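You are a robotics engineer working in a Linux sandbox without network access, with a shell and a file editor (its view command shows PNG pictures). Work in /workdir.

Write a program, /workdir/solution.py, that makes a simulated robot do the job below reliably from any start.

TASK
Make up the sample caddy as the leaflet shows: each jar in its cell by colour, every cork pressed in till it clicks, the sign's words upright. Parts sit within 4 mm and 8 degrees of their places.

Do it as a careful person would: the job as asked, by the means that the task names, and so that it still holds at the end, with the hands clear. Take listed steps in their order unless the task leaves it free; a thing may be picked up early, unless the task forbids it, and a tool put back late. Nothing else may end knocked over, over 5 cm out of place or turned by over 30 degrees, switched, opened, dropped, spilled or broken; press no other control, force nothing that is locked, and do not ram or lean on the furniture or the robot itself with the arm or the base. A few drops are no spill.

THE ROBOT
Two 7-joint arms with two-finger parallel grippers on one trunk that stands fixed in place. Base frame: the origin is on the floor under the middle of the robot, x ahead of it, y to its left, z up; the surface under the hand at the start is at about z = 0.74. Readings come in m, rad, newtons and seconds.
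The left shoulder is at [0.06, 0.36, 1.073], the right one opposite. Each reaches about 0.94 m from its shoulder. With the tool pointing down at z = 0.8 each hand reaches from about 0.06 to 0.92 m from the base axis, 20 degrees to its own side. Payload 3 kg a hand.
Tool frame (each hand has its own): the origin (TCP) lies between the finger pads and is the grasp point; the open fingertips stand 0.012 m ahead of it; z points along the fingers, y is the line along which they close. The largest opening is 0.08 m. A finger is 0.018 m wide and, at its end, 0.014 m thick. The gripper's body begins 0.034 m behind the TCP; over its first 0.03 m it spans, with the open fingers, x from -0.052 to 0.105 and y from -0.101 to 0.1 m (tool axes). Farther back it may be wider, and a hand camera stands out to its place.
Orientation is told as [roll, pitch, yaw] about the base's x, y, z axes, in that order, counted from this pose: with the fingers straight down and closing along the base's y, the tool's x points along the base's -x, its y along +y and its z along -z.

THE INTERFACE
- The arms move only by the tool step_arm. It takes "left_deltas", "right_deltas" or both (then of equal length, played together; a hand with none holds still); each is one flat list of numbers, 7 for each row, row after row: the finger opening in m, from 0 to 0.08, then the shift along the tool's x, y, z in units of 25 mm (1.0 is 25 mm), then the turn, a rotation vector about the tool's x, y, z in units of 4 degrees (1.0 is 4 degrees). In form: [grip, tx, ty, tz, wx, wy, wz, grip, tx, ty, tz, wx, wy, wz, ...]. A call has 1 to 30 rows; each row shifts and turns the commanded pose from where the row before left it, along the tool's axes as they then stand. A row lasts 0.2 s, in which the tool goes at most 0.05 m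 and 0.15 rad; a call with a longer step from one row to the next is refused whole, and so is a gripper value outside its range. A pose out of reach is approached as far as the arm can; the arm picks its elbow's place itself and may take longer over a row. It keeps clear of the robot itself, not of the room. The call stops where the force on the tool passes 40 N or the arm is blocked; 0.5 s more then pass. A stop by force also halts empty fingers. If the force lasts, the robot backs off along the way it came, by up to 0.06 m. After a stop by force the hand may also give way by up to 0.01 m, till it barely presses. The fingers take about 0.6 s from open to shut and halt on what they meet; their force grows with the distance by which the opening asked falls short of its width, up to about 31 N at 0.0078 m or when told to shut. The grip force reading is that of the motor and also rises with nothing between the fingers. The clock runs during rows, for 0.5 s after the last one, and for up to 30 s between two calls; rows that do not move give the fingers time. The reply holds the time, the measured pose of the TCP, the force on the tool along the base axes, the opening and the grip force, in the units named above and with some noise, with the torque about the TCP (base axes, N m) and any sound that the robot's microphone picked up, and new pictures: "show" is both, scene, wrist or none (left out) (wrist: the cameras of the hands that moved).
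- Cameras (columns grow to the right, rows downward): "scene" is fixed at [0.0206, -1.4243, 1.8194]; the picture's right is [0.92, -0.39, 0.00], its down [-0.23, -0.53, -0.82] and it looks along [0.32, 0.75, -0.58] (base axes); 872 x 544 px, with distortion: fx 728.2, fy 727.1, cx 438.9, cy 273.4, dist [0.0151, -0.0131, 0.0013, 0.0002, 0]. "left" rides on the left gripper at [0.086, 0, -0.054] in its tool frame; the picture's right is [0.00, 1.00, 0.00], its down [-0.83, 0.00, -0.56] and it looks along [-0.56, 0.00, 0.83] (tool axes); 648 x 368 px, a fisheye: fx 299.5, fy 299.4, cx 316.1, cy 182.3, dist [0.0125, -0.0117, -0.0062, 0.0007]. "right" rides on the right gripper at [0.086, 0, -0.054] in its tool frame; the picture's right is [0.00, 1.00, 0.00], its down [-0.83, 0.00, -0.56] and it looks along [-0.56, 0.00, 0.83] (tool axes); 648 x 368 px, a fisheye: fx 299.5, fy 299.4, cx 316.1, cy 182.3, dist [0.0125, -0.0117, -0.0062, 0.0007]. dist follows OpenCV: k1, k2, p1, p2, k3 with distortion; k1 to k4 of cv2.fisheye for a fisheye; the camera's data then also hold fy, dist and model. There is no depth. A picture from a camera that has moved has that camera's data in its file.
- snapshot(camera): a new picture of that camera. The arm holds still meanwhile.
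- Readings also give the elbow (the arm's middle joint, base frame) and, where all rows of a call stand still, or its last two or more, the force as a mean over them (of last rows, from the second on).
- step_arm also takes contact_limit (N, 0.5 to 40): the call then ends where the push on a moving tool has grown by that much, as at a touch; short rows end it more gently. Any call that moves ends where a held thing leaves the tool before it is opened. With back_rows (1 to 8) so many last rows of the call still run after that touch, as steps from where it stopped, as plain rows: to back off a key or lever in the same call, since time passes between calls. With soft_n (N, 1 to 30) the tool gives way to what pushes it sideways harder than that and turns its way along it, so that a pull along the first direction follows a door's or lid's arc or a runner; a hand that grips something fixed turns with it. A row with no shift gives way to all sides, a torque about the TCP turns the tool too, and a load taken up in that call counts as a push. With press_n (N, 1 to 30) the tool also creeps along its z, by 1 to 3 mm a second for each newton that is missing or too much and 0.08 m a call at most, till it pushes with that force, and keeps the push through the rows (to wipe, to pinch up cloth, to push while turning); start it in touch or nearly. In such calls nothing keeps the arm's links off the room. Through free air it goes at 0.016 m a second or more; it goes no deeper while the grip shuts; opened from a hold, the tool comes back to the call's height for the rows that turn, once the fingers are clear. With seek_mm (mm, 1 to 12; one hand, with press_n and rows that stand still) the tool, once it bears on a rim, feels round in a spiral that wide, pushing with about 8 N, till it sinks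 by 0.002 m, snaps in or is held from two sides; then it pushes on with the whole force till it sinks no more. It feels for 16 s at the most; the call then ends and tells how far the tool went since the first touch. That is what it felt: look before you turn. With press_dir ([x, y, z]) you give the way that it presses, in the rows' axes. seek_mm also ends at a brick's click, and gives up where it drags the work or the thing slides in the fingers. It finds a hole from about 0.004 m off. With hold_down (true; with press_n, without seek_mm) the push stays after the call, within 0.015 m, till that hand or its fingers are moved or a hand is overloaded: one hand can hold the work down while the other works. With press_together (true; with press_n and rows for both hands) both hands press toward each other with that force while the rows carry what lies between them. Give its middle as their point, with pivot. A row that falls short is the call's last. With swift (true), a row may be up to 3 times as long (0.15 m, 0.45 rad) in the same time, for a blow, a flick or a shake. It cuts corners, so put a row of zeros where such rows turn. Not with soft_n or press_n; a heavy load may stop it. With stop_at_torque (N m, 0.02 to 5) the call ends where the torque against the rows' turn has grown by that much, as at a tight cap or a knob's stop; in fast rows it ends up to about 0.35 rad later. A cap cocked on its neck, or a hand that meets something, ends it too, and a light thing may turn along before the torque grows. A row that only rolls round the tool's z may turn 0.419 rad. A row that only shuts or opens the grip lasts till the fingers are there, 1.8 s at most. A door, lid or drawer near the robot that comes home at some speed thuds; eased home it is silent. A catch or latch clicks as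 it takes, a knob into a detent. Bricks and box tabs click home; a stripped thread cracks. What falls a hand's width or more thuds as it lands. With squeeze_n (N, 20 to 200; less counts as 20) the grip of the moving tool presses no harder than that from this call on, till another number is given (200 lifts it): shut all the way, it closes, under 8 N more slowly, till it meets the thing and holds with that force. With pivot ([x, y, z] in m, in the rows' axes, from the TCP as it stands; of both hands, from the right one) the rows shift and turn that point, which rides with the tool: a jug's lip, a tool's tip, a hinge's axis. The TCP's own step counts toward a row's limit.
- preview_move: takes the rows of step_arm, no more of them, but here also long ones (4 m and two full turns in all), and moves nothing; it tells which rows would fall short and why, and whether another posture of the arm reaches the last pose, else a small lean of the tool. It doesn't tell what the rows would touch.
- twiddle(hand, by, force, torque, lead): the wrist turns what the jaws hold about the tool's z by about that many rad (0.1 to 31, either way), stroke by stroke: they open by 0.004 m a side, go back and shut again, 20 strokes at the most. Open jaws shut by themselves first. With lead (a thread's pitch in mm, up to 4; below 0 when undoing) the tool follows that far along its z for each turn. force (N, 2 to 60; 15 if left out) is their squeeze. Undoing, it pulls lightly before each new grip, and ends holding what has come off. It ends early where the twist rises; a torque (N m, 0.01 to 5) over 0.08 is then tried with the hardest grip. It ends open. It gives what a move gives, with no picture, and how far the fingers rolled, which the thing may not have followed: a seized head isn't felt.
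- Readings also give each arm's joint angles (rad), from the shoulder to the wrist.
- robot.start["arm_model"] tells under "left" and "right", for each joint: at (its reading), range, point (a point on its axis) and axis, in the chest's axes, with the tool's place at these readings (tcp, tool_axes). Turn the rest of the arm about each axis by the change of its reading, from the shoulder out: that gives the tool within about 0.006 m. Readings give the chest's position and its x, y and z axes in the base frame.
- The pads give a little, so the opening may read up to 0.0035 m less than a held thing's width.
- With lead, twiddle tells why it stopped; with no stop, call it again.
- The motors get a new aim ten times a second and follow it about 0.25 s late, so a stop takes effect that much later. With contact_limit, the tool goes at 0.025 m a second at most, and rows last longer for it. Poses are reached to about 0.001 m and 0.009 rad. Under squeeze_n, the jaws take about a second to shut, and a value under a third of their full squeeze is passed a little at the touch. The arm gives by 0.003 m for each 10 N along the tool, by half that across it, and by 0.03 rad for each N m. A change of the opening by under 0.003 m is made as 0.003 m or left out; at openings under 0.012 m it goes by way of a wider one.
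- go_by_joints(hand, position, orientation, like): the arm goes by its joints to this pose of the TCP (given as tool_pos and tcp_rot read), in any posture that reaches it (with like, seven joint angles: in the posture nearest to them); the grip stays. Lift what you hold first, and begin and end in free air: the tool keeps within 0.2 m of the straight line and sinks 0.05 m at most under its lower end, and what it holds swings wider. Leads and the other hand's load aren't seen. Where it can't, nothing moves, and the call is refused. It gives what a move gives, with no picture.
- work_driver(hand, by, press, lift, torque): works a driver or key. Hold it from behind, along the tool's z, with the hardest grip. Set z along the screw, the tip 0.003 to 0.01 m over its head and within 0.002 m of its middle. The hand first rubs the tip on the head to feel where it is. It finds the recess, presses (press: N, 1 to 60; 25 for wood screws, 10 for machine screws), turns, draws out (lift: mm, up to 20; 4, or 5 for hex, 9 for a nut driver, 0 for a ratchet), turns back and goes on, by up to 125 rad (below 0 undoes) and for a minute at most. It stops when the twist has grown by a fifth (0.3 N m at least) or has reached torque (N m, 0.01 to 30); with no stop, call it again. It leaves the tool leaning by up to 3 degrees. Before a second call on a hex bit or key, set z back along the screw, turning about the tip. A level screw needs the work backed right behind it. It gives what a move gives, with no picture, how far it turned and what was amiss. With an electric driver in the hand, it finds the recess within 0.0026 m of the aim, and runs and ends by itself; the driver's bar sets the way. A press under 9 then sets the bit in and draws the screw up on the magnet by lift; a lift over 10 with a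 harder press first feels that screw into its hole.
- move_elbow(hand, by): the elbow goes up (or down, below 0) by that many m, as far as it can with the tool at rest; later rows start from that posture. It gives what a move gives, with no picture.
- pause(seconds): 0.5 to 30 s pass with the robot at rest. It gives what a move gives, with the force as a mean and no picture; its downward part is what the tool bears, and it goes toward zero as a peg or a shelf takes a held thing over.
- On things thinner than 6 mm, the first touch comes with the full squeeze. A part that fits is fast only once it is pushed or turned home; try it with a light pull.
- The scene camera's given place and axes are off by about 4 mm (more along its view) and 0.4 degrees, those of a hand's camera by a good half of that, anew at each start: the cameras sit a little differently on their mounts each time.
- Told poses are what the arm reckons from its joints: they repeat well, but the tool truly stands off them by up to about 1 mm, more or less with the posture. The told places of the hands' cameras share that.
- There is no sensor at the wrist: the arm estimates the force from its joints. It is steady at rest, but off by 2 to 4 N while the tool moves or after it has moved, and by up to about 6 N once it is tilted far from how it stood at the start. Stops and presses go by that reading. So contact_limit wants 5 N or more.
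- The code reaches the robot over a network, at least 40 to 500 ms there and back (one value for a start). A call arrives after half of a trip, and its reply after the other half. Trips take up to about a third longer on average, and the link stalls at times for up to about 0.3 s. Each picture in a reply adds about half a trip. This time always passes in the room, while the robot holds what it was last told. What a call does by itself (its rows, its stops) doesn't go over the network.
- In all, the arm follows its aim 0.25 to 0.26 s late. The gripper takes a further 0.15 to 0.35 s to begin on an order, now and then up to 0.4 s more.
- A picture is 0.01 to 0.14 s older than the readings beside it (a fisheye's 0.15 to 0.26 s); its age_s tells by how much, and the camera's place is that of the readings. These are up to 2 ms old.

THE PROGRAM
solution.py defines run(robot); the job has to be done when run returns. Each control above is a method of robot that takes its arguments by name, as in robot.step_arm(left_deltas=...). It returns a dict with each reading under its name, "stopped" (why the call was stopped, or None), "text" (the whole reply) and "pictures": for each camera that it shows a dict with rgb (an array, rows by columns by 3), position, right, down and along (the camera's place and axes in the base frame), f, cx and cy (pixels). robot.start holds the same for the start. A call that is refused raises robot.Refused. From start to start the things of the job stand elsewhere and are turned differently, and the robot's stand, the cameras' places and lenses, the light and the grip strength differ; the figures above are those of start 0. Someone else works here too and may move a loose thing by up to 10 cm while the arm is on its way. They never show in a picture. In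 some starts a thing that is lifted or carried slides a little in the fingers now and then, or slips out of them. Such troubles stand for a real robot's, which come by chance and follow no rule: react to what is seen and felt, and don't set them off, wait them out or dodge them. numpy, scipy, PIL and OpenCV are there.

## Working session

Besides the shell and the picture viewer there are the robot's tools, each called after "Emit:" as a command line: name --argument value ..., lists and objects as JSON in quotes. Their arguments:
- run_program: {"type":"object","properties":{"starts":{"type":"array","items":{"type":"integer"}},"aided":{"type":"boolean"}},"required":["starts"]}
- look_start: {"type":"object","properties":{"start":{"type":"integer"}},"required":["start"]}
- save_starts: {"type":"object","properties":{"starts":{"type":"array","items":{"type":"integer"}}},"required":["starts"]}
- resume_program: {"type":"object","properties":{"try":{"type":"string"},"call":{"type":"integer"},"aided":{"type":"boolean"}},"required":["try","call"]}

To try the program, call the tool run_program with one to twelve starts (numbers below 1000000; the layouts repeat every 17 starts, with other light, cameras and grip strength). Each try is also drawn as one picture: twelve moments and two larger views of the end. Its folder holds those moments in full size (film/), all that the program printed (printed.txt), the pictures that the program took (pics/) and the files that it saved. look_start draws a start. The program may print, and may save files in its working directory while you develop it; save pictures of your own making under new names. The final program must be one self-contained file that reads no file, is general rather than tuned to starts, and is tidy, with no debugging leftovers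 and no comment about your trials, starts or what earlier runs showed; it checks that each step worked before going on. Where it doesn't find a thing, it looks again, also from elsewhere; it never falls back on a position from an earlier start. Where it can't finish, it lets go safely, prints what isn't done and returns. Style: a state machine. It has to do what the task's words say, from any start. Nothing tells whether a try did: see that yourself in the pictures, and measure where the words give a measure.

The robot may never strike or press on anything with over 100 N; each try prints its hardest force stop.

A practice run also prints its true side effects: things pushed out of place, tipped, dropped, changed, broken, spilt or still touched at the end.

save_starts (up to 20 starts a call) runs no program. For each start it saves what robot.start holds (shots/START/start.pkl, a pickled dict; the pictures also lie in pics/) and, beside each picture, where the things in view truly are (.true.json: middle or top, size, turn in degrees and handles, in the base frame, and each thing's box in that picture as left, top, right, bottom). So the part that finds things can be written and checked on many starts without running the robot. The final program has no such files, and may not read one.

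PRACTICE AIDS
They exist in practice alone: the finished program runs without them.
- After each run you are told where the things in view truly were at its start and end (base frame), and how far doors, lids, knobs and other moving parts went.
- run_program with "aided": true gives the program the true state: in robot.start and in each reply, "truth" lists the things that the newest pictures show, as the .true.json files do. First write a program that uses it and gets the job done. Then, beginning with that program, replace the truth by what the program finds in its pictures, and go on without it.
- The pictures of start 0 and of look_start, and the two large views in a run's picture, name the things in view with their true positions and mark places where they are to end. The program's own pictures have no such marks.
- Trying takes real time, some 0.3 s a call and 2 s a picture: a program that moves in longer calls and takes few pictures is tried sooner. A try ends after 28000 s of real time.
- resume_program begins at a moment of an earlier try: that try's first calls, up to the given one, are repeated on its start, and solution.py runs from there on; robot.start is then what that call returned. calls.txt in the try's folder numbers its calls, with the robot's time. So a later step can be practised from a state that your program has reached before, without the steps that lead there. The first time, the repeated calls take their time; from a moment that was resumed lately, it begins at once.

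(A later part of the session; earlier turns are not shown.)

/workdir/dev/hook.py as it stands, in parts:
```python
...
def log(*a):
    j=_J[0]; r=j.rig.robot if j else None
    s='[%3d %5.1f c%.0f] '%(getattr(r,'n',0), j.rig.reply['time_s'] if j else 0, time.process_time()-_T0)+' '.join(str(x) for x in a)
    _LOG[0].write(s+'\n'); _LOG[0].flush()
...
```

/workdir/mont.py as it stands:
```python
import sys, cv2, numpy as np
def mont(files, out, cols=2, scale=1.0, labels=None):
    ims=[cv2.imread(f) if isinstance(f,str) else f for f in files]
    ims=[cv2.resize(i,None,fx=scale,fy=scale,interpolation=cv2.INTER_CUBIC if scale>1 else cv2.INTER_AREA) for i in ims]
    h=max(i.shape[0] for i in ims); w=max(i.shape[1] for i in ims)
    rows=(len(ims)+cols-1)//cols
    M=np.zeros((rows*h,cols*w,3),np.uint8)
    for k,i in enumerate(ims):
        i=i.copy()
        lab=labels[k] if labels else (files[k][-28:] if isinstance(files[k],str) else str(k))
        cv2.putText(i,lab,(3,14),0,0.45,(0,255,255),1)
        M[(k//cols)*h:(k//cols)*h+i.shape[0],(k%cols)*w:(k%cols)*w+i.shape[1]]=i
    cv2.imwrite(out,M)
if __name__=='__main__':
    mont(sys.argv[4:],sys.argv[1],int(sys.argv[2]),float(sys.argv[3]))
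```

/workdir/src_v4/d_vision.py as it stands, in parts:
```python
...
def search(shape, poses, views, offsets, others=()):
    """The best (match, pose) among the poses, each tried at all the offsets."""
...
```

```bash
cd /workdir && cat src/j_job.py; cat dev/build.sh dev/hook.py dev/rec.py dev/resume.sh
```

```text
# ------------------------------------------------------------------ the job

class State(enum.Enum):
    """Each state is run by the method of Job that bears its name."""
    SURVEY = enum.auto()
    BRING_CADDY = enum.auto()
    CALIBRATE = enum.auto()
    FETCH_RACK = enum.auto()
    LIFT_SIGN = enum.auto()
    CHOOSE = enum.auto()
    FIND = enum.auto()
    PICK_CORK = enum.auto()
    MAKE_WAY = enum.auto()
    TAKE = enum.auto()
    STAND_UP = enum.auto()
    INSERT = enum.auto()
    PRESS = enum.auto()
    CHECK = enum.auto()
    RETURN_RACK = enum.auto()
    RECOVER = enum.auto()
    GIVE_UP = enum.auto()
    FINISH = enum.auto()
    END = enum.auto()


class Job(Worker):
    WORK_SPOT = (0.40, 0.02)
    RACK_WITHIN = 0.845
    PATIENCE = 10
    TIME_LIMIT = 3000

    def __init__(self, robot):
        super().__init__(robot)
        self.part, self.arm = None, self.right
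        self.rack_trail, self.surveys = [], 0
        self.resume, self.troubles, self.given_up = None, collections.Counter(), set()

    def run(self):
        state = State.SURVEY
        while state is not State.END:
            try:
                state = getattr(self, state.name.lower())()
            except Trouble as trouble:
                state = self.after(trouble, state)

    def after(self, trouble, state):
        """The state that follows a trouble."""
        if state in (State.SURVEY, State.BRING_CADDY, State.CALIBRATE):
            self.resume = State.SURVEY
        elif state in (State.FETCH_RACK, State.LIFT_SIGN, State.RETURN_RACK):
            self.resume = state
        elif state is not State.RECOVER:
            self.resume = State.CHOOSE
        self.troubles[self.resume, self.part] += 1
        if self.troubles[self.resume, self.part] <= self.PATIENCE:
            return State.RECOVER
        print(f"Giving up: {trouble}.")
        return State.GIVE_UP if self.resume is State.CHOOSE and state is not State.GIVE_UP else State.FINISH

    def holder(self, thing):
        return next((arm for arm in self.rig.arms if arm.load is thing), None)

    def idle_arm(self, point):
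        """Of the hands that are empty, the one whose shoulder is nearest to a point."""
        return min(self.rig.arms, key=lambda arm: (arm.load is not None, np.linalg.norm(arm.shoulder - point)))

    def usual_arms(self, thing):
        """Jars stand on the left and all else on the right."""
        return (self.left, self.right) if thing.shape is JAR else (self.right, self.left)

    # ---- making ready

    def survey(self):
        scene = self.scene
        scene.overview = views = self.look_over(self.surveys)
        self.surveys += 1
        scene.area = find_table(views)
        if scene.area is None:
            raise Trouble("the table is not seen")
        (rack_score, rack), (board_score, board) = find_boards(views, scene.area)
        caddy_score, caddy = find_caddy(views, scene.area)
        if rack_score < 0.45 or caddy_score < 0.55:
            raise Trouble("the caddy or the rack is not seen")
        scene.set_rack(rack)
        scene.set_caddy(caddy)
        self.rack_trail = [origin(rack)]
        scene.room = [(room_shape(scene.area), np.eye(4))]
        scene.see_leaflet(views)
        scene.boards = [board] if board_score > 0.4 else []
        for jar in scene.jars.values():
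            scene.see_jar(jar, views)
        return State.BRING_CADDY

    def work_place(self):
        """A free place for the caddy, near the middle and well away from jars that lie."""
        scene = self.scene
        for room in ((0.08, 0.125), (0.072, 0.108)):
            spots = free_spots(scene.overview, (0.30, 0.56, -0.36, 0.36), room, self.WORK_SPOT)
            if len(spots):
                cost = np.linalg.norm(spots[:, :2] - self.WORK_SPOT, axis=1)
                for jar in scene.jars.values():
                    if jar.sure and angle(jar.pose[:3, 2], Z) > 40:
                        cost += 2 * np.maximum(0, 0.14 - CADDY.distance(apply(turn(Z, 90), jar.centre - spots)))
                return frame(spots[cost.argmin()]) @ turn(Z, -90)
        raise Trouble("there is no room for the caddy")

    def bring_caddy(self):
        """Sets the caddy down where both hands reach it, with the sign's slot at the back."""
        scene, caddy = self.scene, self.scene.caddy
        if (abs(wrapped(heading(caddy.pose[:3, 0]) + 90)) < 10 and origin(caddy.pose)[0] < 0.47
                and abs(origin(caddy.pose)[1]) < 0.15):
            return State.CALIBRATE
        goal = self.work_place()
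        options = []
        for arm, wall, flip, tilt in itertools.product(self.rig.arms, (-0.060, 0.0525), (0, 180), (0, 15, -15)):
            grip = face_grip((0.008, wall, CADDY_TOP - 0.008), flip, tilt)
            if arm.reaches(goal @ grip) and self.can_grasp(arm, caddy.pose @ grip, 0.05, caddy):
                options.append((-abs(tilt) - 100 * max(0.68, arm.stretch(caddy.pose @ grip))
                                - 0.01 * abs(arm.wrist_turn(goal @ grip)), (arm, grip)))
        if not options:
            raise Trouble("the caddy offers no grip")
        arm, grip = best(options)[1]
        self.make_room(arm)
        arm.opening = 0.05
        scene.see_caddy(self.fly(arm, backed(caddy.pose @ grip, 0.09), look=True))
        self.close_on(arm, caddy, caddy.pose @ grip, (0.006, 0.028))
        start, end = arm.aim, goal @ inverse(arm.hold)
        across = moved(start, origin(goal) - origin(caddy.pose))
        for height in (0.042, 0.08):
            route = [moved(pose, height * Z) for pose in (start, across, end)]
            if min(gap((CADDY, pose @ arm.hold), scene.bodies(caddy)) for pose in arm.way(route, 0.02)) > 0.008:
                break
        arm.creep(route[0], 30)
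        arm.go(*route[1:], moved(end, 0.012 * Z), step=0.025)
        arm.creep(moved(end, -0.001 * Z), 14)
        arm.release(0.05)
        arm.go(backed(arm.aim))
        scene.set_caddy(goal)
        return State.CALIBRATE

    def calibrate(self):
        """Each camera learns how it sits on its hand, from three looks at the caddy."""
        scene, caddy = self.scene, self.scene.caddy
        for arm in sorted(self.rig.arms, key=lambda each: np.linalg.norm(origin(each.aim) - caddy.centre)):
            self.make_room(arm)
            arm.opening = 0.08
            views = []
            for yaw in (150, 75, -10):
                views += self.fly(arm, looking_at(apply(caddy.pose, (0, 0, CADDY_TOP)), -yaw * arm.outward, 0.17), True)
            rough = settle(CADDY, caddy.pose, views, 0.012, (-3, 0, 3))[1]
            mount, pose = fit_mount(CADDY, rough, views)
            if min(match(CADDY, pose, [view])[0] for view in views) < 0.72:
                raise Trouble("the looks at the caddy disagree")
            arm.mount = mount
            scene.set_caddy(pose)
        return State.FETCH_RACK

    def fetch_rack(self):
        """Draws the rack near if the sign stands out of reach."""
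        spot = origin(self.scene.rack.pose)
        if spot[0] > self.RACK_WITHIN:
            self.slide_rack([np.r_[self.RACK_WITHIN - 0.01, spot[1:]]])
        return State.LIFT_SIGN

    def lift_sign(self):
        """The sign stands in the way of a hand that takes the dividers, so it is picked up early."""
        sign = self.scene.sign
        if sign.in_rack is not None:
            self.make_room(self.right)
            self.take_from_rack(sign, sign_grip(self.right.outward), PLATE_WIDTHS)
            self.draw_out(self.right, 0.035)
        return State.CHOOSE

    # ---- a part's way into the caddy

    def choose(self):
        waiting = (part for part in self.scene.parts if part.stage is not Stage.DONE and part not in self.given_up)
        self.part = part = next(waiting, None)
        if part is None:
            return State.RETURN_RACK
        if self.rig.reply["time_s"] > self.TIME_LIMIT:
            return State.GIVE_UP
        if self.holder(part):
            self.arm = self.holder(part)
            return State.INSERT
        if part.stage is not Stage.LOOSE:
            return State.PRESS
        if part.sure or part.in_rack is not None:
            return State.TAKE
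        return State.PICK_CORK if part.shape is CORK and part.pose is None and self.scene.loose_corks else State.FIND

    def find(self):
        """Looks for the part: first about the place where it was, then over the table, each time from elsewhere."""
        scene, part = self.scene, self.part
        if part.pose is not None:
            spot, part.pose = np.r_[part.centre[:2], TABLE + 0.02], None
            arm = self.idle_arm(spot)
            self.make_room(arm)
            arm.opening = 0.08
            views = self.look_about(arm, spot)
        else:
            arm = self.usual_arms(part)[part.searches % 3 == 2]
            self.free(arm)
            part.searches += 1
            views = self.look_over_side(arm, part.searches - 1)
        if part.shape is JAR:
            scene.see_jar(part, views)
        elif part.shape is CORK:
            scene.see_corks(views)
        if not part.sure and not (part.shape is CORK and scene.loose_corks):
            raise Trouble(f"the {part.name} is not found")
        return State.CHOOSE

    def pick_cork(self):
        """Any cork fits any jar, so the likeliest one that is plain to grip comes next."""
        corks = self.scene.loose_corks
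        cork = next((cork for arm, cork in itertools.product(self.usual_arms(self.part), corks)
                     if self.round_grip(arm, cork)), corks[0])
        corks.remove(cork)
        self.part.seen_at(cork.pose)
        return State.TAKE

    def make_way(self):
        """Gets at a jar or a cork that is far off or hemmed in, if need be by sliding the rack aside."""
        scene, part = self.scene, self.part
        self.arm = arm = min(self.rig.arms, key=lambda each: np.linalg.norm(each.shoulder - part.centre))
        self.free(arm)
        views = self.look_about(arm, part.centre, 0.2)
        scene.see_leaflet(views)
        scene.see_round(part, views)
        if not (self.round_grip(arm, part) or self.cramped_grip(arm, part)):
            start, trail = origin(scene.rack.pose), self.way_for_rack(arm, part)
            riders = [thing for thing in (part, *scene.loose_corks) if scene.on_rack(thing)]
            self.rack_trail += [start, trail[0]]
            self.slide_rack(trail)
            for thing in riders:
                thing.pose = moved(thing.pose, origin(scene.rack.pose) - start)
            self.free(arm)
        self.take_round(arm, part)
        return State.STAND_UP

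    def take(self):
        scene, part = self.scene, self.part
        part.insertions = 0
        if part.in_rack is not None:
            self.arm = arm = self.right
            self.free(arm)
            if part is scene.spoon:
                self.take_from_rack(part, face_grip((0, 0, 0.094), 180), (0.002, 0.013))
            else:
                self.take_from_rack(part, face_grip((0, 0, 0.037), 180), PLATE_WIDTHS)
            self.draw_out(arm, 0.035 if part is scene.spoon else 0.02)
        elif part.shape in (JAR, CORK):
            arm = next((each for each in self.usual_arms(part) if self.round_grip(each, part)), None)
            if arm is None:
                return State.MAKE_WAY
            self.arm = arm
            self.free(arm)
            self.take_round(arm, part)
            if angle(part.pose[:3, 2], Z) > 12:
                return State.STAND_UP
        else:
            arm, grasp = self.arm, part.pose @ face_grip((0, 0, part.shape.height - 0.003), 180)
            arm.opening = 0.02
            self.fly(arm, backed(grasp))
            self.close_on(arm, part, grasp, (0.001, 0.013))
            self.draw_out(arm, 0.035)
        return State.INSERT

    def stand_up(self):
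        """A jar or a cork that is held aslant is set down, to be taken anew from above."""
        self.set_down(self.arm)
        self.part.set_downs += 1
        if self.part.set_downs > 3:
            raise Trouble(f"the {self.part.name} does not stand up")
        return State.TAKE

    def insert(self):
        scene, arm, part = self.scene, self.arm, self.part
        self.make_room(arm)
        if part.shape is CORK:
            part.seat = inverse(scene.caddy.pose) @ scene.jars[part.colour].pose @ ON_JAR
        seat = self.seat_of(arm, part)
        if seat is None or (part.shape in (JAR, CORK) and part.insertions > 1):
            return State.STAND_UP
        home = self.hover(arm, part, seat)
        part.insertions, part.presses, self.rig.clicked = part.insertions + 1, 0, False
        if part is scene.sign:
            self.start_in_slot(arm, part, home)
        else:
            self.line_up(arm, moved(home, part.entry * Z))
        self.sink(arm, home, *DEPTHS[part.shape])
        arm.release(arm.width + 0.01)
        part.stage = Stage.PUT_IN
        arm.go(moved(arm.aim, 0.05 * Z))
        return State.PRESS

    def press(self):
        """Dividers and corks are pressed home; the other parts sink by their weight."""
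        part = self.part
        if part.stage is Stage.PUT_IN and part.shape in (LONG_DIVIDER, SHORT_DIVIDER, CORK):
            part.presses += 1
            height = self.tamp(self.arm, part, 30 if part.shape is CORK else 10 * part.presses)
            part.pose = moved(self.scene.caddy.pose @ part.seat, height * Z)
            if height < -0.004:
                part.stage = Stage.LOOSE
                raise part.missed("is not in its place")
            if height > 0.0025 or (part.shape is CORK and not self.rig.clicked and part.presses < 3):
                part.stage = Stage.PUT_IN if part.presses < 3 else Stage.LOOSE
                raise Trouble(f"the {part.name} is not home")
        part.stage = Stage.PRESSED
        return State.CHECK

    def check(self):
        """Looks whether the part sits in its place."""
        scene, arm, part = self.scene, self.arm, self.part
        arm.opening = 0.08
        part.pose = scene.caddy.pose @ part.seat
        for yaws in ((-40, -20, 0), (20, 40, 0), (-90, -110, -70)):
            views = self.look_at(arm, part.centre, [yaw * arm.outward for yaw in yaws], 0.17)
            scene.see_caddy(views)
            score, pose = settle(part.shape, part.pose, views, 0.004, others=scene.near(part))
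            if score > 0.45:
                part.pose, part.stage = pose, Stage.DONE
                return State.CHOOSE
        part.stage = Stage.LOOSE
        raise part.missed("is not in its place")

    # ---- troubles, and the end

    def recover(self):
        """Gets the hands clear, and looks anew for the caddy or the rack if they have moved."""
        scene = self.scene
        for arm in self.rig.arms:
            if arm.load in (scene.caddy, scene.rack):
                arm.creep(moved(arm.aim, Z * (TABLE - lowest([arm.load.body]) - 0.002)), 14)
                arm.release(0.032)
            if origin(arm.aim)[2] < 0.93:
                arm.creep(moved(arm.aim, 0.05 * Z), 25)
        if self.resume is not State.SURVEY:
            for thing, height, update in ((scene.caddy, TABLE, scene.set_caddy), (scene.rack, BOARD, scene.set_rack)):
                if not thing.sure:
                    arm = self.idle_arm(thing.centre)
                    self.make_room(arm)
                    score, pose = scan(thing.shape, levelled(thing.pose, height), self.look_about(arm, thing.centre))
                    if score < 0.35:
                        raise Trouble(f"the {thing.name} is not found")
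                    update(pose)
        return self.resume

    def give_up(self):
        """Leaves a part out, and a jar's cork with it, and goes on with the rest."""
        self.given_up |= {self.part} | {cork for cork in self.scene.corks if cork.colour == self.part.colour}
        if self.holder(self.part):
            self.set_down(self.holder(self.part))
        return State.CHOOSE

    def return_rack(self):
        if np.linalg.norm(self.rack_trail[0] - origin(self.scene.rack.pose)) > 0.02:
            self.slide_rack(self.rack_trail[::-1])
        return State.FINISH

    def finish(self):
        missing = [part.name for part in self.scene.parts if part.stage is not Stage.DONE]
        if missing:
            print("Not done:", ", ".join(missing))
        for arm in self.rig.arms:
            with contextlib.suppress(Trouble):
                if arm.load:
                    self.set_down(arm)
                self.park(arm)
        return State.END


def run(robot):
    Job(robot).run()
#!/bin/bash
cd /workdir; cat src/[a-z]_*.py > solution.py
if [ "$1" != final ]; then cat dev/hook.py >> solution.py; fi
if [ -n "$2" ]; then cat $2 >> solution.py; fi
python3 -m py_compile solution.py && wc -l solution.py
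# ---- dev hook (appended to the program while developing)
import sys, os, time, traceback
sys.path.insert(0,'/workdir/dev')
from rec import Rec
_RESUME=None; _LOG=[None]; _T0=time.process_time(); _J=[None]
def log(*a):
    j=_J[0]; r=j.rig.robot if j else None
    s='[%3d %5.1f c%.0f] '%(getattr(r,'n',0), j.rig.reply['time_s'] if j else 0, time.process_time()-_T0)+' '.join(str(x) for x in a)
    _LOG[0].write(s+'\n'); _LOG[0].flush()
def _f(v,n=1): return '['+' '.join('%.*f'%(n,x) for x in np.ravel(v))+']'
def _p(P): return 'None' if P is None else _f(origin(P)*1000)+' tilt %.1f yaw %.1f'%(angle(P[:3,2],Z),heading(P[:,0]))
def _true(thing):
    j=_J[0]; key={'caddy':'caddy','jar':'jar','cork':'cork','spoon':'spoon','sign':'sign','divider':'divider'}
    k=[v for kk,v in key.items() if kk in thing.name.split(' of ')[0]]
    tr=[t for t in j.rig.reply.get('truth',[]) if k and k[0] in t['name']]
    if not tr: return ''
    t=min(tr,key=lambda t:np.linalg.norm(thing.centre-t['centre'])); d=(thing.centre-t['centre'])*1000
    return ' | vs truth %s tilt %s yaw %s'%(_f(d),t['tilt'],t['yaw']) if np.linalg.norm(d)<40 else ''
def _wrap(owner,name,after=None,before=None):
    f=getattr(owner,name) if not isinstance(owner,dict) else owner[name]
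    def g(*a,**k):
        c=before(*a,**k) if before else None
        r=f(*a,**k)
        if after: after(r,c,*a,**k)
        return r
    if isinstance(owner,dict): owner[name]=g
    else: setattr(owner,name,g)
def _play(r,c,rig,ways,look=False,**o):
    t=rig.reply; ex=[l for l in t['text'].split('\n') if not l.startswith(('time_s','left_','right_','chest','left joints','right joints','pictures','stops so far'))]
    for arm,w in ways.items():
        log('  play',arm.side[0],len(w),'L' if look else '',{k:v for k,v in o.items() if k!='press_dir'} or '',_f(origin(arm.pose)*1000),'err',_f((origin(arm.pose)-origin(arm.aim))*1000),_f(np.degrees(rotation_vector(arm.pose[:3,:3]@arm.aim[:3,:3].T)),2),'w %.1f'%(arm.width*1000),'F',t[arm.side+'_ft_force'],'j3 %.1f'%arm.joints[2],_true(arm.load) if arm.load else '')
    ex=[l[:110].replace('the force on the tool changed by as much as was asked;','TOUCH').split(' the commanded pose')[0] for l in ex if l]
    if ex: log('    TEXT',ex)
_wrap(Rig,'play',_play)
_wrap(globals(),'settle',lambda r,c,shape,pose,*a,**k: log('    settle %.2f'%r[0],_p(r[1]),'moved',_f((origin(r[1])-origin(pose))*1000)))
_wrap(globals(),'find_round',lambda r,c,*a,**k: log('    round %.2f'%r[0],_p(r[1])))
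_wrap(globals(),'fit_mount',lambda r,c,*a,**k: log('    mount',_f(origin(r[0])*1000,2),_f(np.degrees(rotation_vector(r[0][:3,:3])),2),_p(r[1])))
_wrap(globals(),'find_corks',lambda r,c,*a,**k: [log('    cork %.2f'%s,_p(P)) for s,P in r])
def _sl(r,c,j,arm,views,*a,**k):
    d=inverse(c); h=inverse(arm.pose)@r; t=Thing(arm.load.name,arm.load.shape,r); log('  see_load',len(views),t.name,'score %.2f'%match(*t.body,views,others=j.near(arm.load))[0],'slid',_f((apply(h,t.shape.centre)-apply(c,t.shape.centre))*1000),_f(np.degrees(rotation_vector((h@d)[:3,:3]))),_true(t),'| was',_true(arm.load)[11:])
_wrap(Scene,'see_load',_sl,lambda j,arm,*a,**k: arm.hold)
_wrap(Scene,'see_round',lambda r,c,j,t,*a,**k: log('  see_round',t.name,r,_p(t.pose),_true(t)))
_wrap(Job,'cramped_grip',lambda r,c,j,arm,t: log('  cramped',r and ('lean %.0f>%.0f st %.3f open %.0f ends %d'%(angle((t.pose@r[0])[:3,2],-Z),heading((t.pose@r[0])[:3,2]),arm.stretch(t.pose@r[0]),r[1]*1000,by_its_ends(r[0])))))
_wrap(Job,'way_for_rack',lambda r,c,j,*a: log('  way_for_rack',_f((r[-1]-origin(j.scene.rack.pose))*1000)))
_wrap(Scene,'see_caddy',lambda r,c,j,*a,**k: log('  see_caddy',_true(j.caddy)))
_wrap(Arm,'swivel_to',lambda r,c,a,s: log('  swivel',a.side,'%.2f -> %.2f got %.2f'%(c,s,a.joints[2]),_f((origin(a.pose)-origin(a.aim))*1000)),lambda a,s:a.joints[2])
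for _n in ('tamp','pass_sign','sink','watch','start_in_slot','set_down','slide_rack'):
    if hasattr(Job,_n): _wrap(Job,_n,lambda r,c,*a,_n=_n,**k: log('  <',_n,r if _n=='tamp' else ''),lambda *a,_n=_n,**k: log('  >',_n))
for _s in State:
    _n=_s.name.lower()
    if hasattr(Job,_n) and _n!='choose': _wrap(Job,_n,None,lambda j,_n=_n: log('==',_n,j.part.name if j.part else ''))
Job.TIME_LIMIT=1700
_ti=Trouble.__init__
def _tinit(s,*a): log('TROUBLE',*a); _ti(s,*a)
Trouble.__init__=_tinit
def run(robot,logfile='log.txt'):
    _LOG[0]=open(logfile,'w')
    j=Job(Rec(robot,_RESUME) if logfile=='log.txt' else robot); _J[0]=j
    try: j.run()
    except Exception:
        log(traceback.format_exc()); print('EXC',traceback.format_exc().splitlines()[-1][:200])
    log('END')
"""dev only: records replies so that a run can be replayed offline"""
import pickle, time, cv2, numpy as np
def pack(r):
    r=dict(r)
    if r.get('pictures'):
        r['pictures']={k:{**v,'rgb':cv2.imencode('.png',np.asarray(v['rgb']),[cv2.IMWRITE_PNG_COMPRESSION,1])[1]} for k,v in r['pictures'].items()}
    return r
def unpack(r):
    r=dict(r)
    if r.get('pictures'):
        r['pictures']={k:{**v,'rgb':cv2.imdecode(v['rgb'],1)} for k,v in r['pictures'].items()}
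    return r
class Rec:
    def __init__(s,robot,resume=None):
        s._old=[]; start=robot.start
        if resume:
            s._old=[l for l in load(resume[0]) if 'refused' not in l[2]][:resume[1]+1]; start=unpack(s._old[0][2])
        s._r=robot; s.start=start; s.Refused=robot.Refused; s._f=open('log.pkl','wb'); s.n=0; s.last=start; s.diverged=[]
        pickle.dump(('start',{},pack(start),time.time()),s._f); s._f.flush()
    def __getattr__(s,name):
        f=getattr(s._r,name)
        def call(**kw):
            if s.n+1<len(s._old):
                s.n+=1; l=s._old[s.n]; pickle.dump(l,s._f); s._old[s.n]=None
                for k,v in kw.items():
                    if k.endswith('deltas') and (len(v)!=len(l[1].get(k,[])) or np.abs(np.subtract(v,l[1][k])).max()>.02): s.diverged.append(s.n); print('diverged',s.n) if len(s.diverged)<3 else 0
                s.last=unpack(l[2]); return s.last
            try: r=f(**kw)
            except s.Refused as e:
                pickle.dump((name,kw,{'refused':str(e)},time.time()),s._f); s._f.flush(); raise
            s.n+=1; s.last=r
            pickle.dump((name,kw,pack(r),time.time()),s._f); s._f.flush()
            return r
        return call
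def load(run):
    out=[]
    with open(run+'/log.pkl','rb') as f:
        while True:
            try: out.append(pickle.load(f))
            except EOFError: return out
#!/bin/bash
# usage: resume.sh 008_start3 38
echo "_RESUME=('/workdir/runs/$1',$2)" > /tmp/res.py; bash /workdir/dev/build.sh dev /tmp/res.py
```

```bash
cd /workdir && cat dev/t41.py; cat dev/dump2.py; cat dev/vz.py; cat dev/ed.py; ls dev data
```

```text
exec(open('/workdir/dev/vz.py').read())
H=pickle.load(open('/workdir/data/hov.pkl','rb'))
def tp(t,z): return shift(t['centre'][0],t['centre'][1],z)@turn(Z,t['yaw'])
rows=[]
for h in H:
    if 'short' not in h['name'] or not h['first']: continue
    GAINS.update(h['gains']); v=[v for v in views_of(h['r'],h['M']) if v.side=='right'][0]
    T=h['tr'][0][1]; cad=[t for t in T if 'caddy' in t['name']][0]
    C=tp(cad,TABLE); tool=v.tool
    ds=[t for t in T if t['name']=='short divider' and t['centre'][2]>.8]
    if not ds: continue
    # mean true hold over several calls
    hs=[]
    for P,TT in h['tr']:
        dd=[t for t in TT if t['name']=='short divider' and np.linalg.norm(np.subtract(t['centre'],origin(P)))<.03]
        if dd: hs.append(apply(inverse(P),dd[0]['centre']))
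    hc=np.mean(hs,0)
    hold0=inverse(face_grip((0,0,0.037),180)); D0=tool@hold0
    v.blockers=v.blockers+[(SHORT_DIVIDER,D0)]
    others=[(LONG_DIVIDER,C@shift(*CAVITY_MIDDLE,CADDY_FLOOR))]
    s,C1=settle(CADDY,C,[v],0.008,(-2,0,2),others)
    C2=fit(CADDY,C1,[v],np.array([.002]*3+[.3,.3,1]),others=others)
    C3=fit(CADDY,C1,[v],np.array([.002]*3+[.01,.01,1]),others=others)
    ax=tool[:3,:3]
    def ref(fr):
        return fit(SHORT_DIVIDER,search(SHORT_DIVIDER,[D0],[v],grid((fr[0]*1.5,.002,0),.0005)@ax.T,others)[1],[v],np.array(fr),ax,others)
    D1=ref((.003,.001,.0001,.3,.01,.3)); D2=ref((.003,.001,.0006,.3,.3,.3))
    e=lambda P,Q:(origin(P)-origin(Q))@ax*1000
    ed=lambda D:(apply(inverse(tool)@D,SHORT_DIVIDER.centre)-hc)*1000
    row=[*e(C1,C)[:2],*e(C2,C),*e(C3,C),hc[0]*1000,ed(D0)[2],*ed(D1)[:2],*ed(D2)]
    rows.append(row)
    print(h['run'][:3],h['run'][9:],h['name'][:3],'flat %.1f %.1f | 6d %.1f %.1f %.1f | 4d %.1f %.1f %.1f | hold %.1f z %.1f | D1 %.1f %.1f | D2 %.1f %.1f %.1f'%tuple(row),h['seek'])
R=np.array(rows); print(R.mean(0),R.std(0))
for n,i in (('flat',0),('6d',2),('4d',5)):
    for m,j in (('D1',10),('D2',12)): print(n,m,(R[:,j]-R[:,i]).mean(),(R[:,j]-R[:,i]).std(),abs(R[:,j]-R[:,i]).max())
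# collects the hover pictures of dividers: data/hov.pkl
exec(open('/workdir/dev/vz.py').read())
out=[]
for d in sorted(glob.glob('/workdir/runs/01[345]_start*')):
    run=d.split('/')[-1]; T=open(d+'/log.txt').read().split('\n'); want=[]
    for i,l in enumerate(T):
        m=re.match(r'\[\s*(\d+) .*see_load (\d) (.*divider) ',l)
        if m:
            nxt=[x for x in T[i:i+14] if 'went since' in x]
            want.append((int(m.group(1)),m.group(3),nxt[0].split('touch: ')[1].split("'")[0] if nxt else None))
    if not want: continue
    want=[w for w in want if w[0]<200]
    L=loadn(run,max(w[0] for w in want)+8); M=mounts_of(run)
    for n,name,seek in want:
        while not (L[n][2].get('pictures') or {}).get('right'): n-=1
        if any(o['run']==run and o['n']==n for o in out): continue
        tr=[(tpose(L[k][2],'right'),L[k][2].get('truth',[])) for k in range(n,n+4)]
        first=not any(o['run']==run and o['name']==name for o in out)
        out.append(dict(run=run,n=n,name=name,seek=seek,r=L[n][2],M=M,gains=dict(GAINS),tr=tr,first=first))
    print(run,len(out),flush=True)
pickle.dump(out,open('/workdir/data/hov.pkl','wb'))
import sys,glob,os,time
sys.path.insert(0,'/workdir'); sys.path.insert(0,'/workdir/dev')
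os.environ['OPENBLAS_NUM_THREADS']='1'
for f in sorted(glob.glob('/workdir/src/[a-z]_*.py')): exec(compile(open(f).read(),f,'exec'))
from rec import load,unpack
from mont import mont
np.set_printoptions(precision=4,suppress=True,linewidth=160)
def tpose(r,h): return frame(r[h+'_tool_pos'],Rotation.from_euler('xyz',r[h+'_tcp_rot']).as_matrix()@np.diag([-1.,1,-1]))
GAINS={'left':np.ones(3,np.float32),'right':np.ones(3,np.float32)}
def views_of(r,mounts=None):
    r=unpack(r); bl=[(hand_shape(round(r[h+'_gripper_width']*1000)),tpose(r,h)) for h in ('left','right')]
    out=[]
    for h in ('left','right'):
        if h in (r.get('pictures') or {}):
            v=View(r['pictures'][h],np.eye(4) if mounts is None else mounts[h],GAINS[h],bl); v.side=h; v.tool=tpose(r,h); out.append(v)
    return out
def draw(view,things,scale=2,crop=None,gain=1.3,others=(),rot=True):
    im=cv2.resize(np.clip(view.rgb[:,:,::-1]*gain,0,255).astype(np.uint8),None,fx=scale,fy=scale,interpolation=cv2.INTER_CUBIC)
    allp=[]
    for shape,pose in things:
        px=view.edges_of(shape,pose,others)[1]; allp.append(px)
        for u in px: cv2.circle(im,tuple(int(x*16) for x in (u+.5)*scale-.5),12,(255,255,0),-1,16,4)
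    if crop:
        c=view.project(apply(things[0][1],things[0][0].centre)[None])[0]
        w,h=crop if isinstance(crop,tuple) else (crop,crop)
        im=cv2.getRectSubPix(im,(int(w*scale),int(h*scale)),tuple(float(x) for x in np.round(c*scale)))
    return cv2.rotate(im,cv2.ROTATE_180) if rot else im
def truths(L,i=None):
    out={}
    for l in (L[:5] if i is None else [L[i]]):
        for t in l[2].get('truth',[]):
            if not any(n==t['name'] and np.linalg.norm(np.subtract(c,t['centre']))<.01 for n,c in out): out[(t['name'],tuple(t['centre']))]=t
    return list(out.values())
def ortho(view,z,xr,yr,res=.001,gain=1.2):
    xs=np.arange(xr[1],xr[0],-res); ys=np.arange(yr[1],yr[0],-res)
    P=np.stack(np.meshgrid(xs,ys,[z],indexing='ij'),-1)[:,:,0]
    return np.clip(sample(view.rgb[:,:,::-1].copy(),view.project(P))*gain,0,255).astype(np.uint8)
import pickle
def loadn(run,upto=10**9):
    out=[]
    with open('/workdir/runs/'+run+'/log.pkl','rb') as f:
        while len(out)<=upto:
            try: l=pickle.load(f)
            except EOFError: break
            if 'refused' not in l[2]: out.append(l)
    for h in GAINS: GAINS[h]=white_balance(unpack(out[0][2])['pictures'][h])
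    return out
import re
def mounts_of(run):
    """mounts from the log (order of calibration read from the preceding play line)"""
    L=open('/workdir/runs/'+run+'/log.txt').read().split('\n'); M={}; side=None
    for l in L:
        m=re.search(r'play (\w) ',l)
        if m: side={'l':'left','r':'right'}[m.group(1)]
        m=re.search(r'mount \[(.*?)\] \[(.*?)\]',l)
        if m: M[side]=frame(np.array(m.group(1).split(),float)/1000,rotation(np.radians(np.array(m.group(2).split(),float))))
    return M
def sub(f,a,b,n=1):
    f=f if f.startswith('/') else '/workdir/src/'+[x for x in __import__('os').listdir('/workdir/src') if x.startswith(f)][0]
    s=open(f).read(); assert s.count(a)>=1,(f,a); assert n==0 or s.count(a)==1,('many',f,a); open(f,'w').write(s.replace(a,b))
def between(f,a,b,new):
    f='/workdir/src/'+[x for x in __import__('os').listdir('/workdir/src') if x.startswith(f)][0]
    s=open(f).read(); i=s.index(a); k=s.index(b,i+1); open(f,'w').write(s[:i]+new+s[k:])
data:
013_start1.pkl
013_start16.pkl
013_start2.pkl
013_start3.pkl
014_start34.pkl
014_start35.pkl
014_start38.pkl
014_start40.pkl
014_start41.pkl
014_start42.pkl
014_start44.pkl
014_start45.pkl
014_start46.pkl
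014_start47.pkl
014_start48.pkl
014_start49.pkl
hov.pkl

dev:
D.pkl
__pycache__
armfit.py
base.py
build.sh
ds.py
dump.py
dump2.py
ed.py
fake.py
hook.py
kin.py
kin_stubs.py
lay.py
layouts.pkl
m1.py
p1.py
p2.py
p3.py
p4.py
p5.py
rec.py
resume.sh
sh.sh
sumlog.py
t1.py
t10.py
t11.py
t12.py
t13.py
t14.py
t15.py
t16.py
t17.py
t18.py
t19.py
t2.py
t20.py
t21.py
t22.py
t23.py
t24.py
t25.py
t26.py
t27.py
t28.py
t29.py
t3.py
t30.py
t31.py
t32.py
t33.py
t4.py
t40.py
t41.py
t42.py
t43.py
t44.py
t45.py
t46.py
t47.py
t5.py
t6.py
t7.py
t8.py
t9.py
tools.py
vz.py
why.py
```

```bash
cd /workdir && df -h . | tail -1; ls runs | tr '\n' ' '; grep -h -B6 -A3 "went since" runs/015_start57/log.txt | cut -c1-230 | head -60
```

```text
/dev/vda        252G  5.7G   76G   7% /
002_start15 003_start15 004_start15 005_start9 006_start16 006_start9 007_start17 007_start18 007_start22 007_start27 008_start2 008_start3 009_start3 010_start3 011_start0 011_start11 011_start13 011_start16 011_start2 011_start4 011_start5 011_start9 012_start2 013_start1 013_start16 013_start2 013_start3 014_start34 014_start35 014_start38 014_start40 014_start41 014_start42 014_start44 014_start45 014_start46 014_start47 014_start48 014_start49 015_start51 015_start52 015_start55 015_start56 015_start57 015_start58 015_start60 015_start61 015_start62 015_start64 015_start65 015_start66 [ 46 123.9 c12]   play r 1   [402.3 34.4 828.4] err [0.3 0.8 1.3] [0.00 -0.00 0.12] w 2.3 F [-0.3, 0.1, -0.5] j3 0.5  | vs truth [-2.0 0.0 0.2] tilt 0 yaw -90.0
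[ 47 124.8 c12]   play r 1   [402.6 33.4 824.0] err [0.7 0.3 1.2] [0.00 -0.00 0.06] w 2.3 F [-0.1, -1.2, 0.3] j3 0.5  | vs truth [-1.7 1.0 -0.2] tilt 0 yaw -90.0
[ 47 124.8 c12]   > sink
[ 48 126.5 c12]   play r 4  {'contact_limit': 6} [402.0 34.2 806.2] err [0.1 1.1 0.2] [0.00 -0.00 0.06] w 2.3 F [0.8, 0.2, -1.4] j3 0.5  | vs truth [-1.3 0.8 0.0] tilt 0 yaw -90.0
[ 48 126.5 c12]     TEXT ['stopped in row 3 (right hand): TOUCH']
[ 49 134.1 c12]   play r 2  {'press_n': 10, 'seek_mm': 3} [401.2 33.5 791.2] err [0.0 0.0 0.0] [0.00 0.00 0.00] w 2.3 F [0.7, -0.5, 1.5] j3 0.5  | vs truth [-0.9 1.2 0.0] tilt 1 yaw -90.0
[ 49 134.1 c12]     TEXT ['the right tool went since the first touch: [-0.0014, -0.001, 0.0]', 'stopped in row 2 (right hand): it sank and bears again, or is held from two sides;']
[ 49 134.1 c12]   < sink 
[ 50 135.3 c12]   play r 1   [401.2 33.5 791.2] err [0.0 0.0 0.0] [0.00 0.00 0.00] w 12.2 F [1.1, 0.3, 0.2] j3 0.5 
[ 51 136.3 c12]   play r 2   [401.5 33.4 841.2] err [0.3 -0.1 -0.0] [-0.00 -0.11 0.00] w 12.2 F [0.2, 0.8, -0.4] j3 0.6 
--
[ 66 167.4 c13]   play r 1   [399.1 59.0 827.3] err [-0.1 0.1 -1.6] [0.04 -0.46 0.30] w 2.3 F [-0.5, 0.0, -1.0] j3 0.2  | vs truth [-0.5 0.0 -0.8] tilt 0 yaw 180.0
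[ 67 168.2 c13]   play r 1   [398.9 57.9 824.6] err [-0.0 -0.5 -1.1] [-0.11 -0.12 0.01] w 2.3 F [0.2, 0.1, -0.6] j3 0.2  | vs truth [0.1 -0.1 -0.5] tilt 0 yaw 179.0
[ 67 168.2 c13]   > sink
[ 68 169.3 c13]   play r 2  {'contact_limit': 6} [398.7 57.9 820.3] err [-0.2 -0.5 -0.2] [-0.11 -0.12 0.01] w 2.3 F [-0.9, 0.7, 0.3] j3 0.3  | vs truth [-0.1 -0.1 -0.8] tilt 1 yaw 179.0
[ 68 169.3 c13]     TEXT ['stopped in row 2 (right hand): TOUCH']
[ 69 174.3 c13]   play r 2  {'press_n': 10, 'seek_mm': 3} [402.5 58.5 811.4] err [0.0 0.0 0.0] [0.00 0.00 0.00] w 2.3 F [-0.6, -0.7, 0.4] j3 0.4  | vs truth [0.2 0.4 -0.6] tilt 10 yaw -180.0
[ 69 174.3 c13]     TEXT ['the right tool went since the first touch: [0.0038, 0.0004, -0.0086]', 'stopped in row 2 (right hand): it sank and bears again, or is held from two sides;']
[ 69 174.3 c13] TROUBLE the first short divider does not go in
[ 69 174.3 c13] == recover first short divider
[ 70 176.9 c13]   play r 6  {'contact_limit': 25} [402.8 58.3 861.6] err [0.3 -0.2 0.2] [0.11 0.06 0.04] w 2.3 F [-0.3, -0.2, -1.1] j3 0.4  | vs truth [0.5 0.2 -0.4] tilt 10 yaw -180.0
--
[ 73 180.3 c13]   play r 1   [398.9 58.5 828.2] err [-0.4 -0.0 0.0] [-0.01 0.11 -0.16] w 2.3 F [0.3, -0.2, 0.2] j3 0.3  | vs truth [0.1 0.3 -1.2] tilt 1 yaw -180.0
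[ 74 181.1 c13]   play r 1   [399.4 58.5 824.9] err [-0.3 -0.0 0.5] [0.11 0.11 -0.16] w 2.3 F [0.2, -0.2, 0.3] j3 0.3  | vs truth [0.6 0.4 -0.5] tilt 1 yaw -180.0
[ 74 181.1 c13]   > sink
[ 75 182.3 c13]   play r 2  {'contact_limit': 6} [399.4 58.3 818.4] err [-0.3 -0.2 0.1] [-0.01 0.11 -0.16] w 2.3 F [0.2, -0.6, 0.8] j3 0.3  | vs truth [0.6 0.1 -1.0] tilt 3 yaw -180.0
[ 75 182.3 c13]     TEXT ['stopped in row 2 (right hand): TOUCH']
[ 76 199.5 c13]   play r 2  {'press_n': 10, 'seek_mm': 3} [398.9 57.1 810.5] err [-0.8 -1.4 -7.8] [-0.81 1.48 -0.37] w 2.3 F [3.0, 3.0, 6.2] j3 0.3  | vs truth [1.7 -0.3 -1.9] tilt 11 yaw 180.0
[ 76 199.5 c13]     TEXT ['the right tool went since the first touch: [-0.0011, -0.0015, -0.0066]']
[ 76 199.5 c13] TROUBLE the first short divider does not go in
[ 76 199.5 c13] == recover first short divider
[ 77 202.1 c13]   play r 6  {'contact_limit': 25} [398.4 55.7 855.4] err [0.0 0.0 0.0] [0.00 0.00 0.00] w 2.3 F [-0.6, -0.6, -1.0] j3 0.3  | vs truth [2.2 0.1 -2.0] tilt 11 yaw 179.0
--
[ 95 226.0 c14]   play r 1   [398.9 57.3 823.5] err [0.6 -0.4 -0.5] [0.14 -0.07 -0.06] w 2.3 F [-0.2, 0.8, 0.3] j3 0.3  | vs truth [-1.4 0.1 1.3] tilt 2 yaw -179.0
[ 96 226.8 c14]   play r 1   [399.0 57.2 819.7] err [0.8 -0.7 -1.0] [0.02 -0.07 -0.17] w 2.3 F [-0.7, 1.2, 0.3] j3 0.3  | vs truth [-1.3 -0.0 1.5] tilt 2 yaw -179.0
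[ 96 226.8 c14]   > sink
[ 97 228.1 c14]   play r 2  {'contact_limit': 6} [399.7 57.6 812.3] err [1.5 -0.3 -0.1] [0.02 -0.18 -0.17] w 2.3 F [-0.5, 1.0, -0.6] j3 0.3  | vs truth [-0.5 0.4 1.1] tilt 1 yaw -179.0
[ 97 228.1 c14]     TEXT ['stopped in row 2 (right hand): TOUCH']
[ 98 241.0 c14]   play r 2  {'press_n': 10, 'seek_mm': 3} [399.4 53.6 811.4] err [0.0 0.0 0.0] [0.00 0.00 0.00] w 2.3 F [-1.1, 1.5, 1.0] j3 0.3  | vs truth [-0.6 -0.4 1.2] tilt 1 yaw -179.0
[ 98 241.0 c14]     TEXT ['the right tool went since the first touch: [0.0001, -0.0039, -0.0005]', 'stopped in row 2 (right hand): it sank and bears again, or is held from two sides;']
[ 98 241.0 c14] TROUBLE the first short divider does not go in
[ 98 241.0 c14] == recover first short divider
[ 99 243.6 c14]   play r 6  {'contact_limit': 25} [398.6 53.2 861.7] err [-0.8 -0.4 0.3] [-0.11 -0.00 0.12] w 2.3 F [0.1, -0.9, -0.3] j3 0.3  | vs truth [-1.4 0.1 1.5] tilt 1 yaw -179.0
--
[102 246.8 c14]   play r 1   [399.0 54.4 824.4] err [-0.2 -0.2 -0.1] [0.00 0.19 0.06] w 2.3 F [-0.9, 0.7, -0.5] j3 0.3  | vs truth [-1.3 0.5 1.2] tilt 1 yaw -179.0
[103 247.6 c14]   play r 1   [399.2 54.9 819.9] err [-0.5 0.1 -0.4] [0.00 0.19 0.18] w 2.3 F [-1.1, 0.7, -0.8] j3 0.3  | vs truth [-1.1 -0.0 1.7] tilt 1 yaw -179.0
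[103 247.6 c14]   > sink
[104 248.9 c14]   play r 2  {'contact_limit': 6} [399.7 54.9 812.3] err [-0.0 0.1 -0.1] [-0.11 0.13 0.07] w 2.3 F [-0.7, 0.0, -1.4] j3 0.3  | vs truth [-0.6 -0.0 1.1] tilt 1 yaw -179.0
[104 248.9 c14]     TEXT ['stopped in row 2 (right hand): TOUCH']
[105 261.1 c14]   play r 2  {'press_n': 10, 'seek_mm': 3} [398.0 55.0 811.6] err [0.0 0.0 0.0] [0.00 0.00 0.00] w 2.3 F [-0.8, 0.7, 1.0] j3 0.3  | vs truth [-1.2 0.2 1.4] tilt 0 yaw -178.0
[105 261.1 c14]     TEXT ['the right tool went since the first touch: [-0.0016, -0.0003, -0.0004]', 'stopped in row 2 (right hand): the force on the tool passed its limit at 40 N (the readings are from after the']
[105 261.1 c14] TROUBLE the first short divider does not go in
[105 261.1 c14] == recover first short divider
[106 263.7 c14]   play r 6  {'contact_limit': 25} [399.0 54.8 861.2] err [1.0 -0.2 -0.4] [0.00 -0.00 0.06] w 2.3 F [-1.0, -1.1, -1.0] j3 0.3  | vs truth [-1.2 -0.0 1.0] tilt 0 yaw -178.0
--
[109 266.9 c14]   play r 1   [397.0 54.9 825.8] err [0.3 -0.2 -0.6] [0.26 0.11 0.21] w 2.3 F [-0.7, -0.4, 0.7] j3 0.3  | vs truth [-1.3 -0.1 0.1] tilt 0 yaw -178.0
[110 267.7 c14]   play r 1   [397.9 55.9 821.9] err [0.6 0.6 -0.5] [0.05 -0.03 0.08] w 2.3 F [-0.2, 1.0, 0.7] j3 0.3  | vs truth [-1.3 -0.3 0.2] tilt 0 yaw -178.0
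[110 267.7 c14]   > sink
[111 269.1 c14]   play r 2  {'contact_limit': 6} [397.9 55.7 811.9] err [0.6 0.4 -0.1] [0.16 0.09 0.07] w 2.3 F [0.2, -0.1, 0.8] j3 0.3  | vs truth [-1.4 0.6 0.2] tilt 0 yaw -178.0
[111 269.1 c14]     TEXT ['stopped in row 2 (right hand): TOUCH']
```

```bash
cd /workdir && cat > dev/t50.py <<'EOF'
import glob,re,collections
res=collections.defaultdict(list)
for d in sorted(glob.glob('/workdir/runs/01[345]_start*')):
    T=open(d+'/log.txt').read().split('\n'); name=None; seen=set()
    for i,l in enumerate(T):
        m=re.search(r'== insert (.*)',l)
        if m: name=m.group(1)
        if '> sink' in l and name not in seen:
            seen.add(name)
            z=float(re.search(r'\[[\d.-]+ [\d.-]+ ([\d.]+)\] err',T[i+1]).group(1)); touch='TOUCH' in T[i+2]
            k=name.split()[-1] if 'cork' not in name else 'cork'
            if k=='divider': k=name.split()[-2]
            res[k].append((z,touch))
for k,v in res.items():
    print(k,len(v),'touch:',sorted(round(z,1) for z,t in v if t),'free n',sum(not t for z,t in v))
EOF
python3 dev/t50.py
```

```text
long 28 touch: [790.6, 790.8, 791.5, 792.6, 792.8, 796.4, 799.9, 800.8, 806.2, 807.2, 807.5, 808.8, 810.0, 812.7, 816.3, 817.3, 819.4, 819.8] free n 10
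short 53 touch: [806.2, 806.3, 806.4, 806.5, 809.7, 812.6, 816.1, 816.9, 817.5, 818.2, 818.8, 818.9, 819.3, 819.4, 819.4, 819.5, 819.6, 819.7, 819.7, 820.3, 820.4, 820.4, 820.6, 820.9, 820.9, 821.0, 821.6, 821.7, 822.2, 822.8] free n 23
spoon 26 touch: [846.6, 847.4, 847.5, 847.6, 847.8, 848.0, 848.0, 848.0, 848.1, 848.2, 848.2, 848.3, 848.3, 848.4, 848.5, 848.6, 848.7, 848.7, 848.9, 849.0, 849.1, 849.2, 849.2, 875.0, 877.1, 877.9] free n 0
sign 25 touch: [859.8, 859.9, 859.9, 860.1, 860.4, 860.4, 860.5, 860.6, 860.7, 860.7, 860.7, 860.7, 860.9, 860.9, 860.9, 861.0, 861.1, 861.1, 861.1, 861.2, 861.2, 861.3, 861.6, 861.7] free n 1
jar 141 touch: [812.7, 812.7, 812.8, 812.8, 812.8, 812.9, 812.9, 812.9, 812.9, 812.9, 813.0, 813.0, 813.0, 813.0, 813.0, 813.0, 813.1, 813.1, 813.1, 813.1, 813.1, 813.1, 813.1, 813.1, 813.2, 813.2, 813.2, 813.2, 813.2, 813.2, 813.2, 813.2, 813.2, 813.2, 813.2, 813.3, 813.3, 813.3, 813.3, 813.3, 813.3, 813.3, 813.3, 813.3, 813.3, 813.3, 813.3, 813.4, 813.4, 813.4, 813.4, 813.4, 813.4, 813.4, 813.4, 813.4, 813.4, 813.4, 813.4, 813.4, 813.4, 813.5, 813.5, 813.5, 813.5, 813.5, 813.5, 813.5, 813.5, 813.5, 813.5, 813.5, 813.5, 813.5, 813.5, 813.6, 813.6, 813.6, 813.6, 813.6, 813.7, 813.7, 813.7, 813.7, 813.7, 813.7, 813.7, 813.7, 813.7, 813.7, 813.7, 813.7, 813.8, 813.8, 813.8, 813.8, 813.8, 813.9, 813.9, 813.9, 813.9, 813.9, 813.9, 814.0, 814.0, 814.0, 814.0, 814.0, 814.0, 814.0, 814.0, 814.0, 814.0, 814.0, 814.1, 814.1, 814.1, 814.2, 814.2, 814.2, 814.3, 814.3, 814.3, 814.4, 814.4, 814.4, 814.5, 817.9, 824.4, 826.7, 830.0, 839.3, 844.5] free n 8
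cork 111 touch: [825.5, 825.9, 826.2, 826.2, 826.4, 826.4, 826.4, 826.4, 826.4, 826.5, 826.5, 826.6, 826.6, 826.7, 826.8, 826.8, 826.9, 826.9, 827.0, 827.0, 827.1, 827.3, 827.5, 827.6, 829.5, 829.8, 832.1, 833.6, 833.9, 834.9, 835.5, 835.5, 835.5, 835.9, 840.2] free n 76
```

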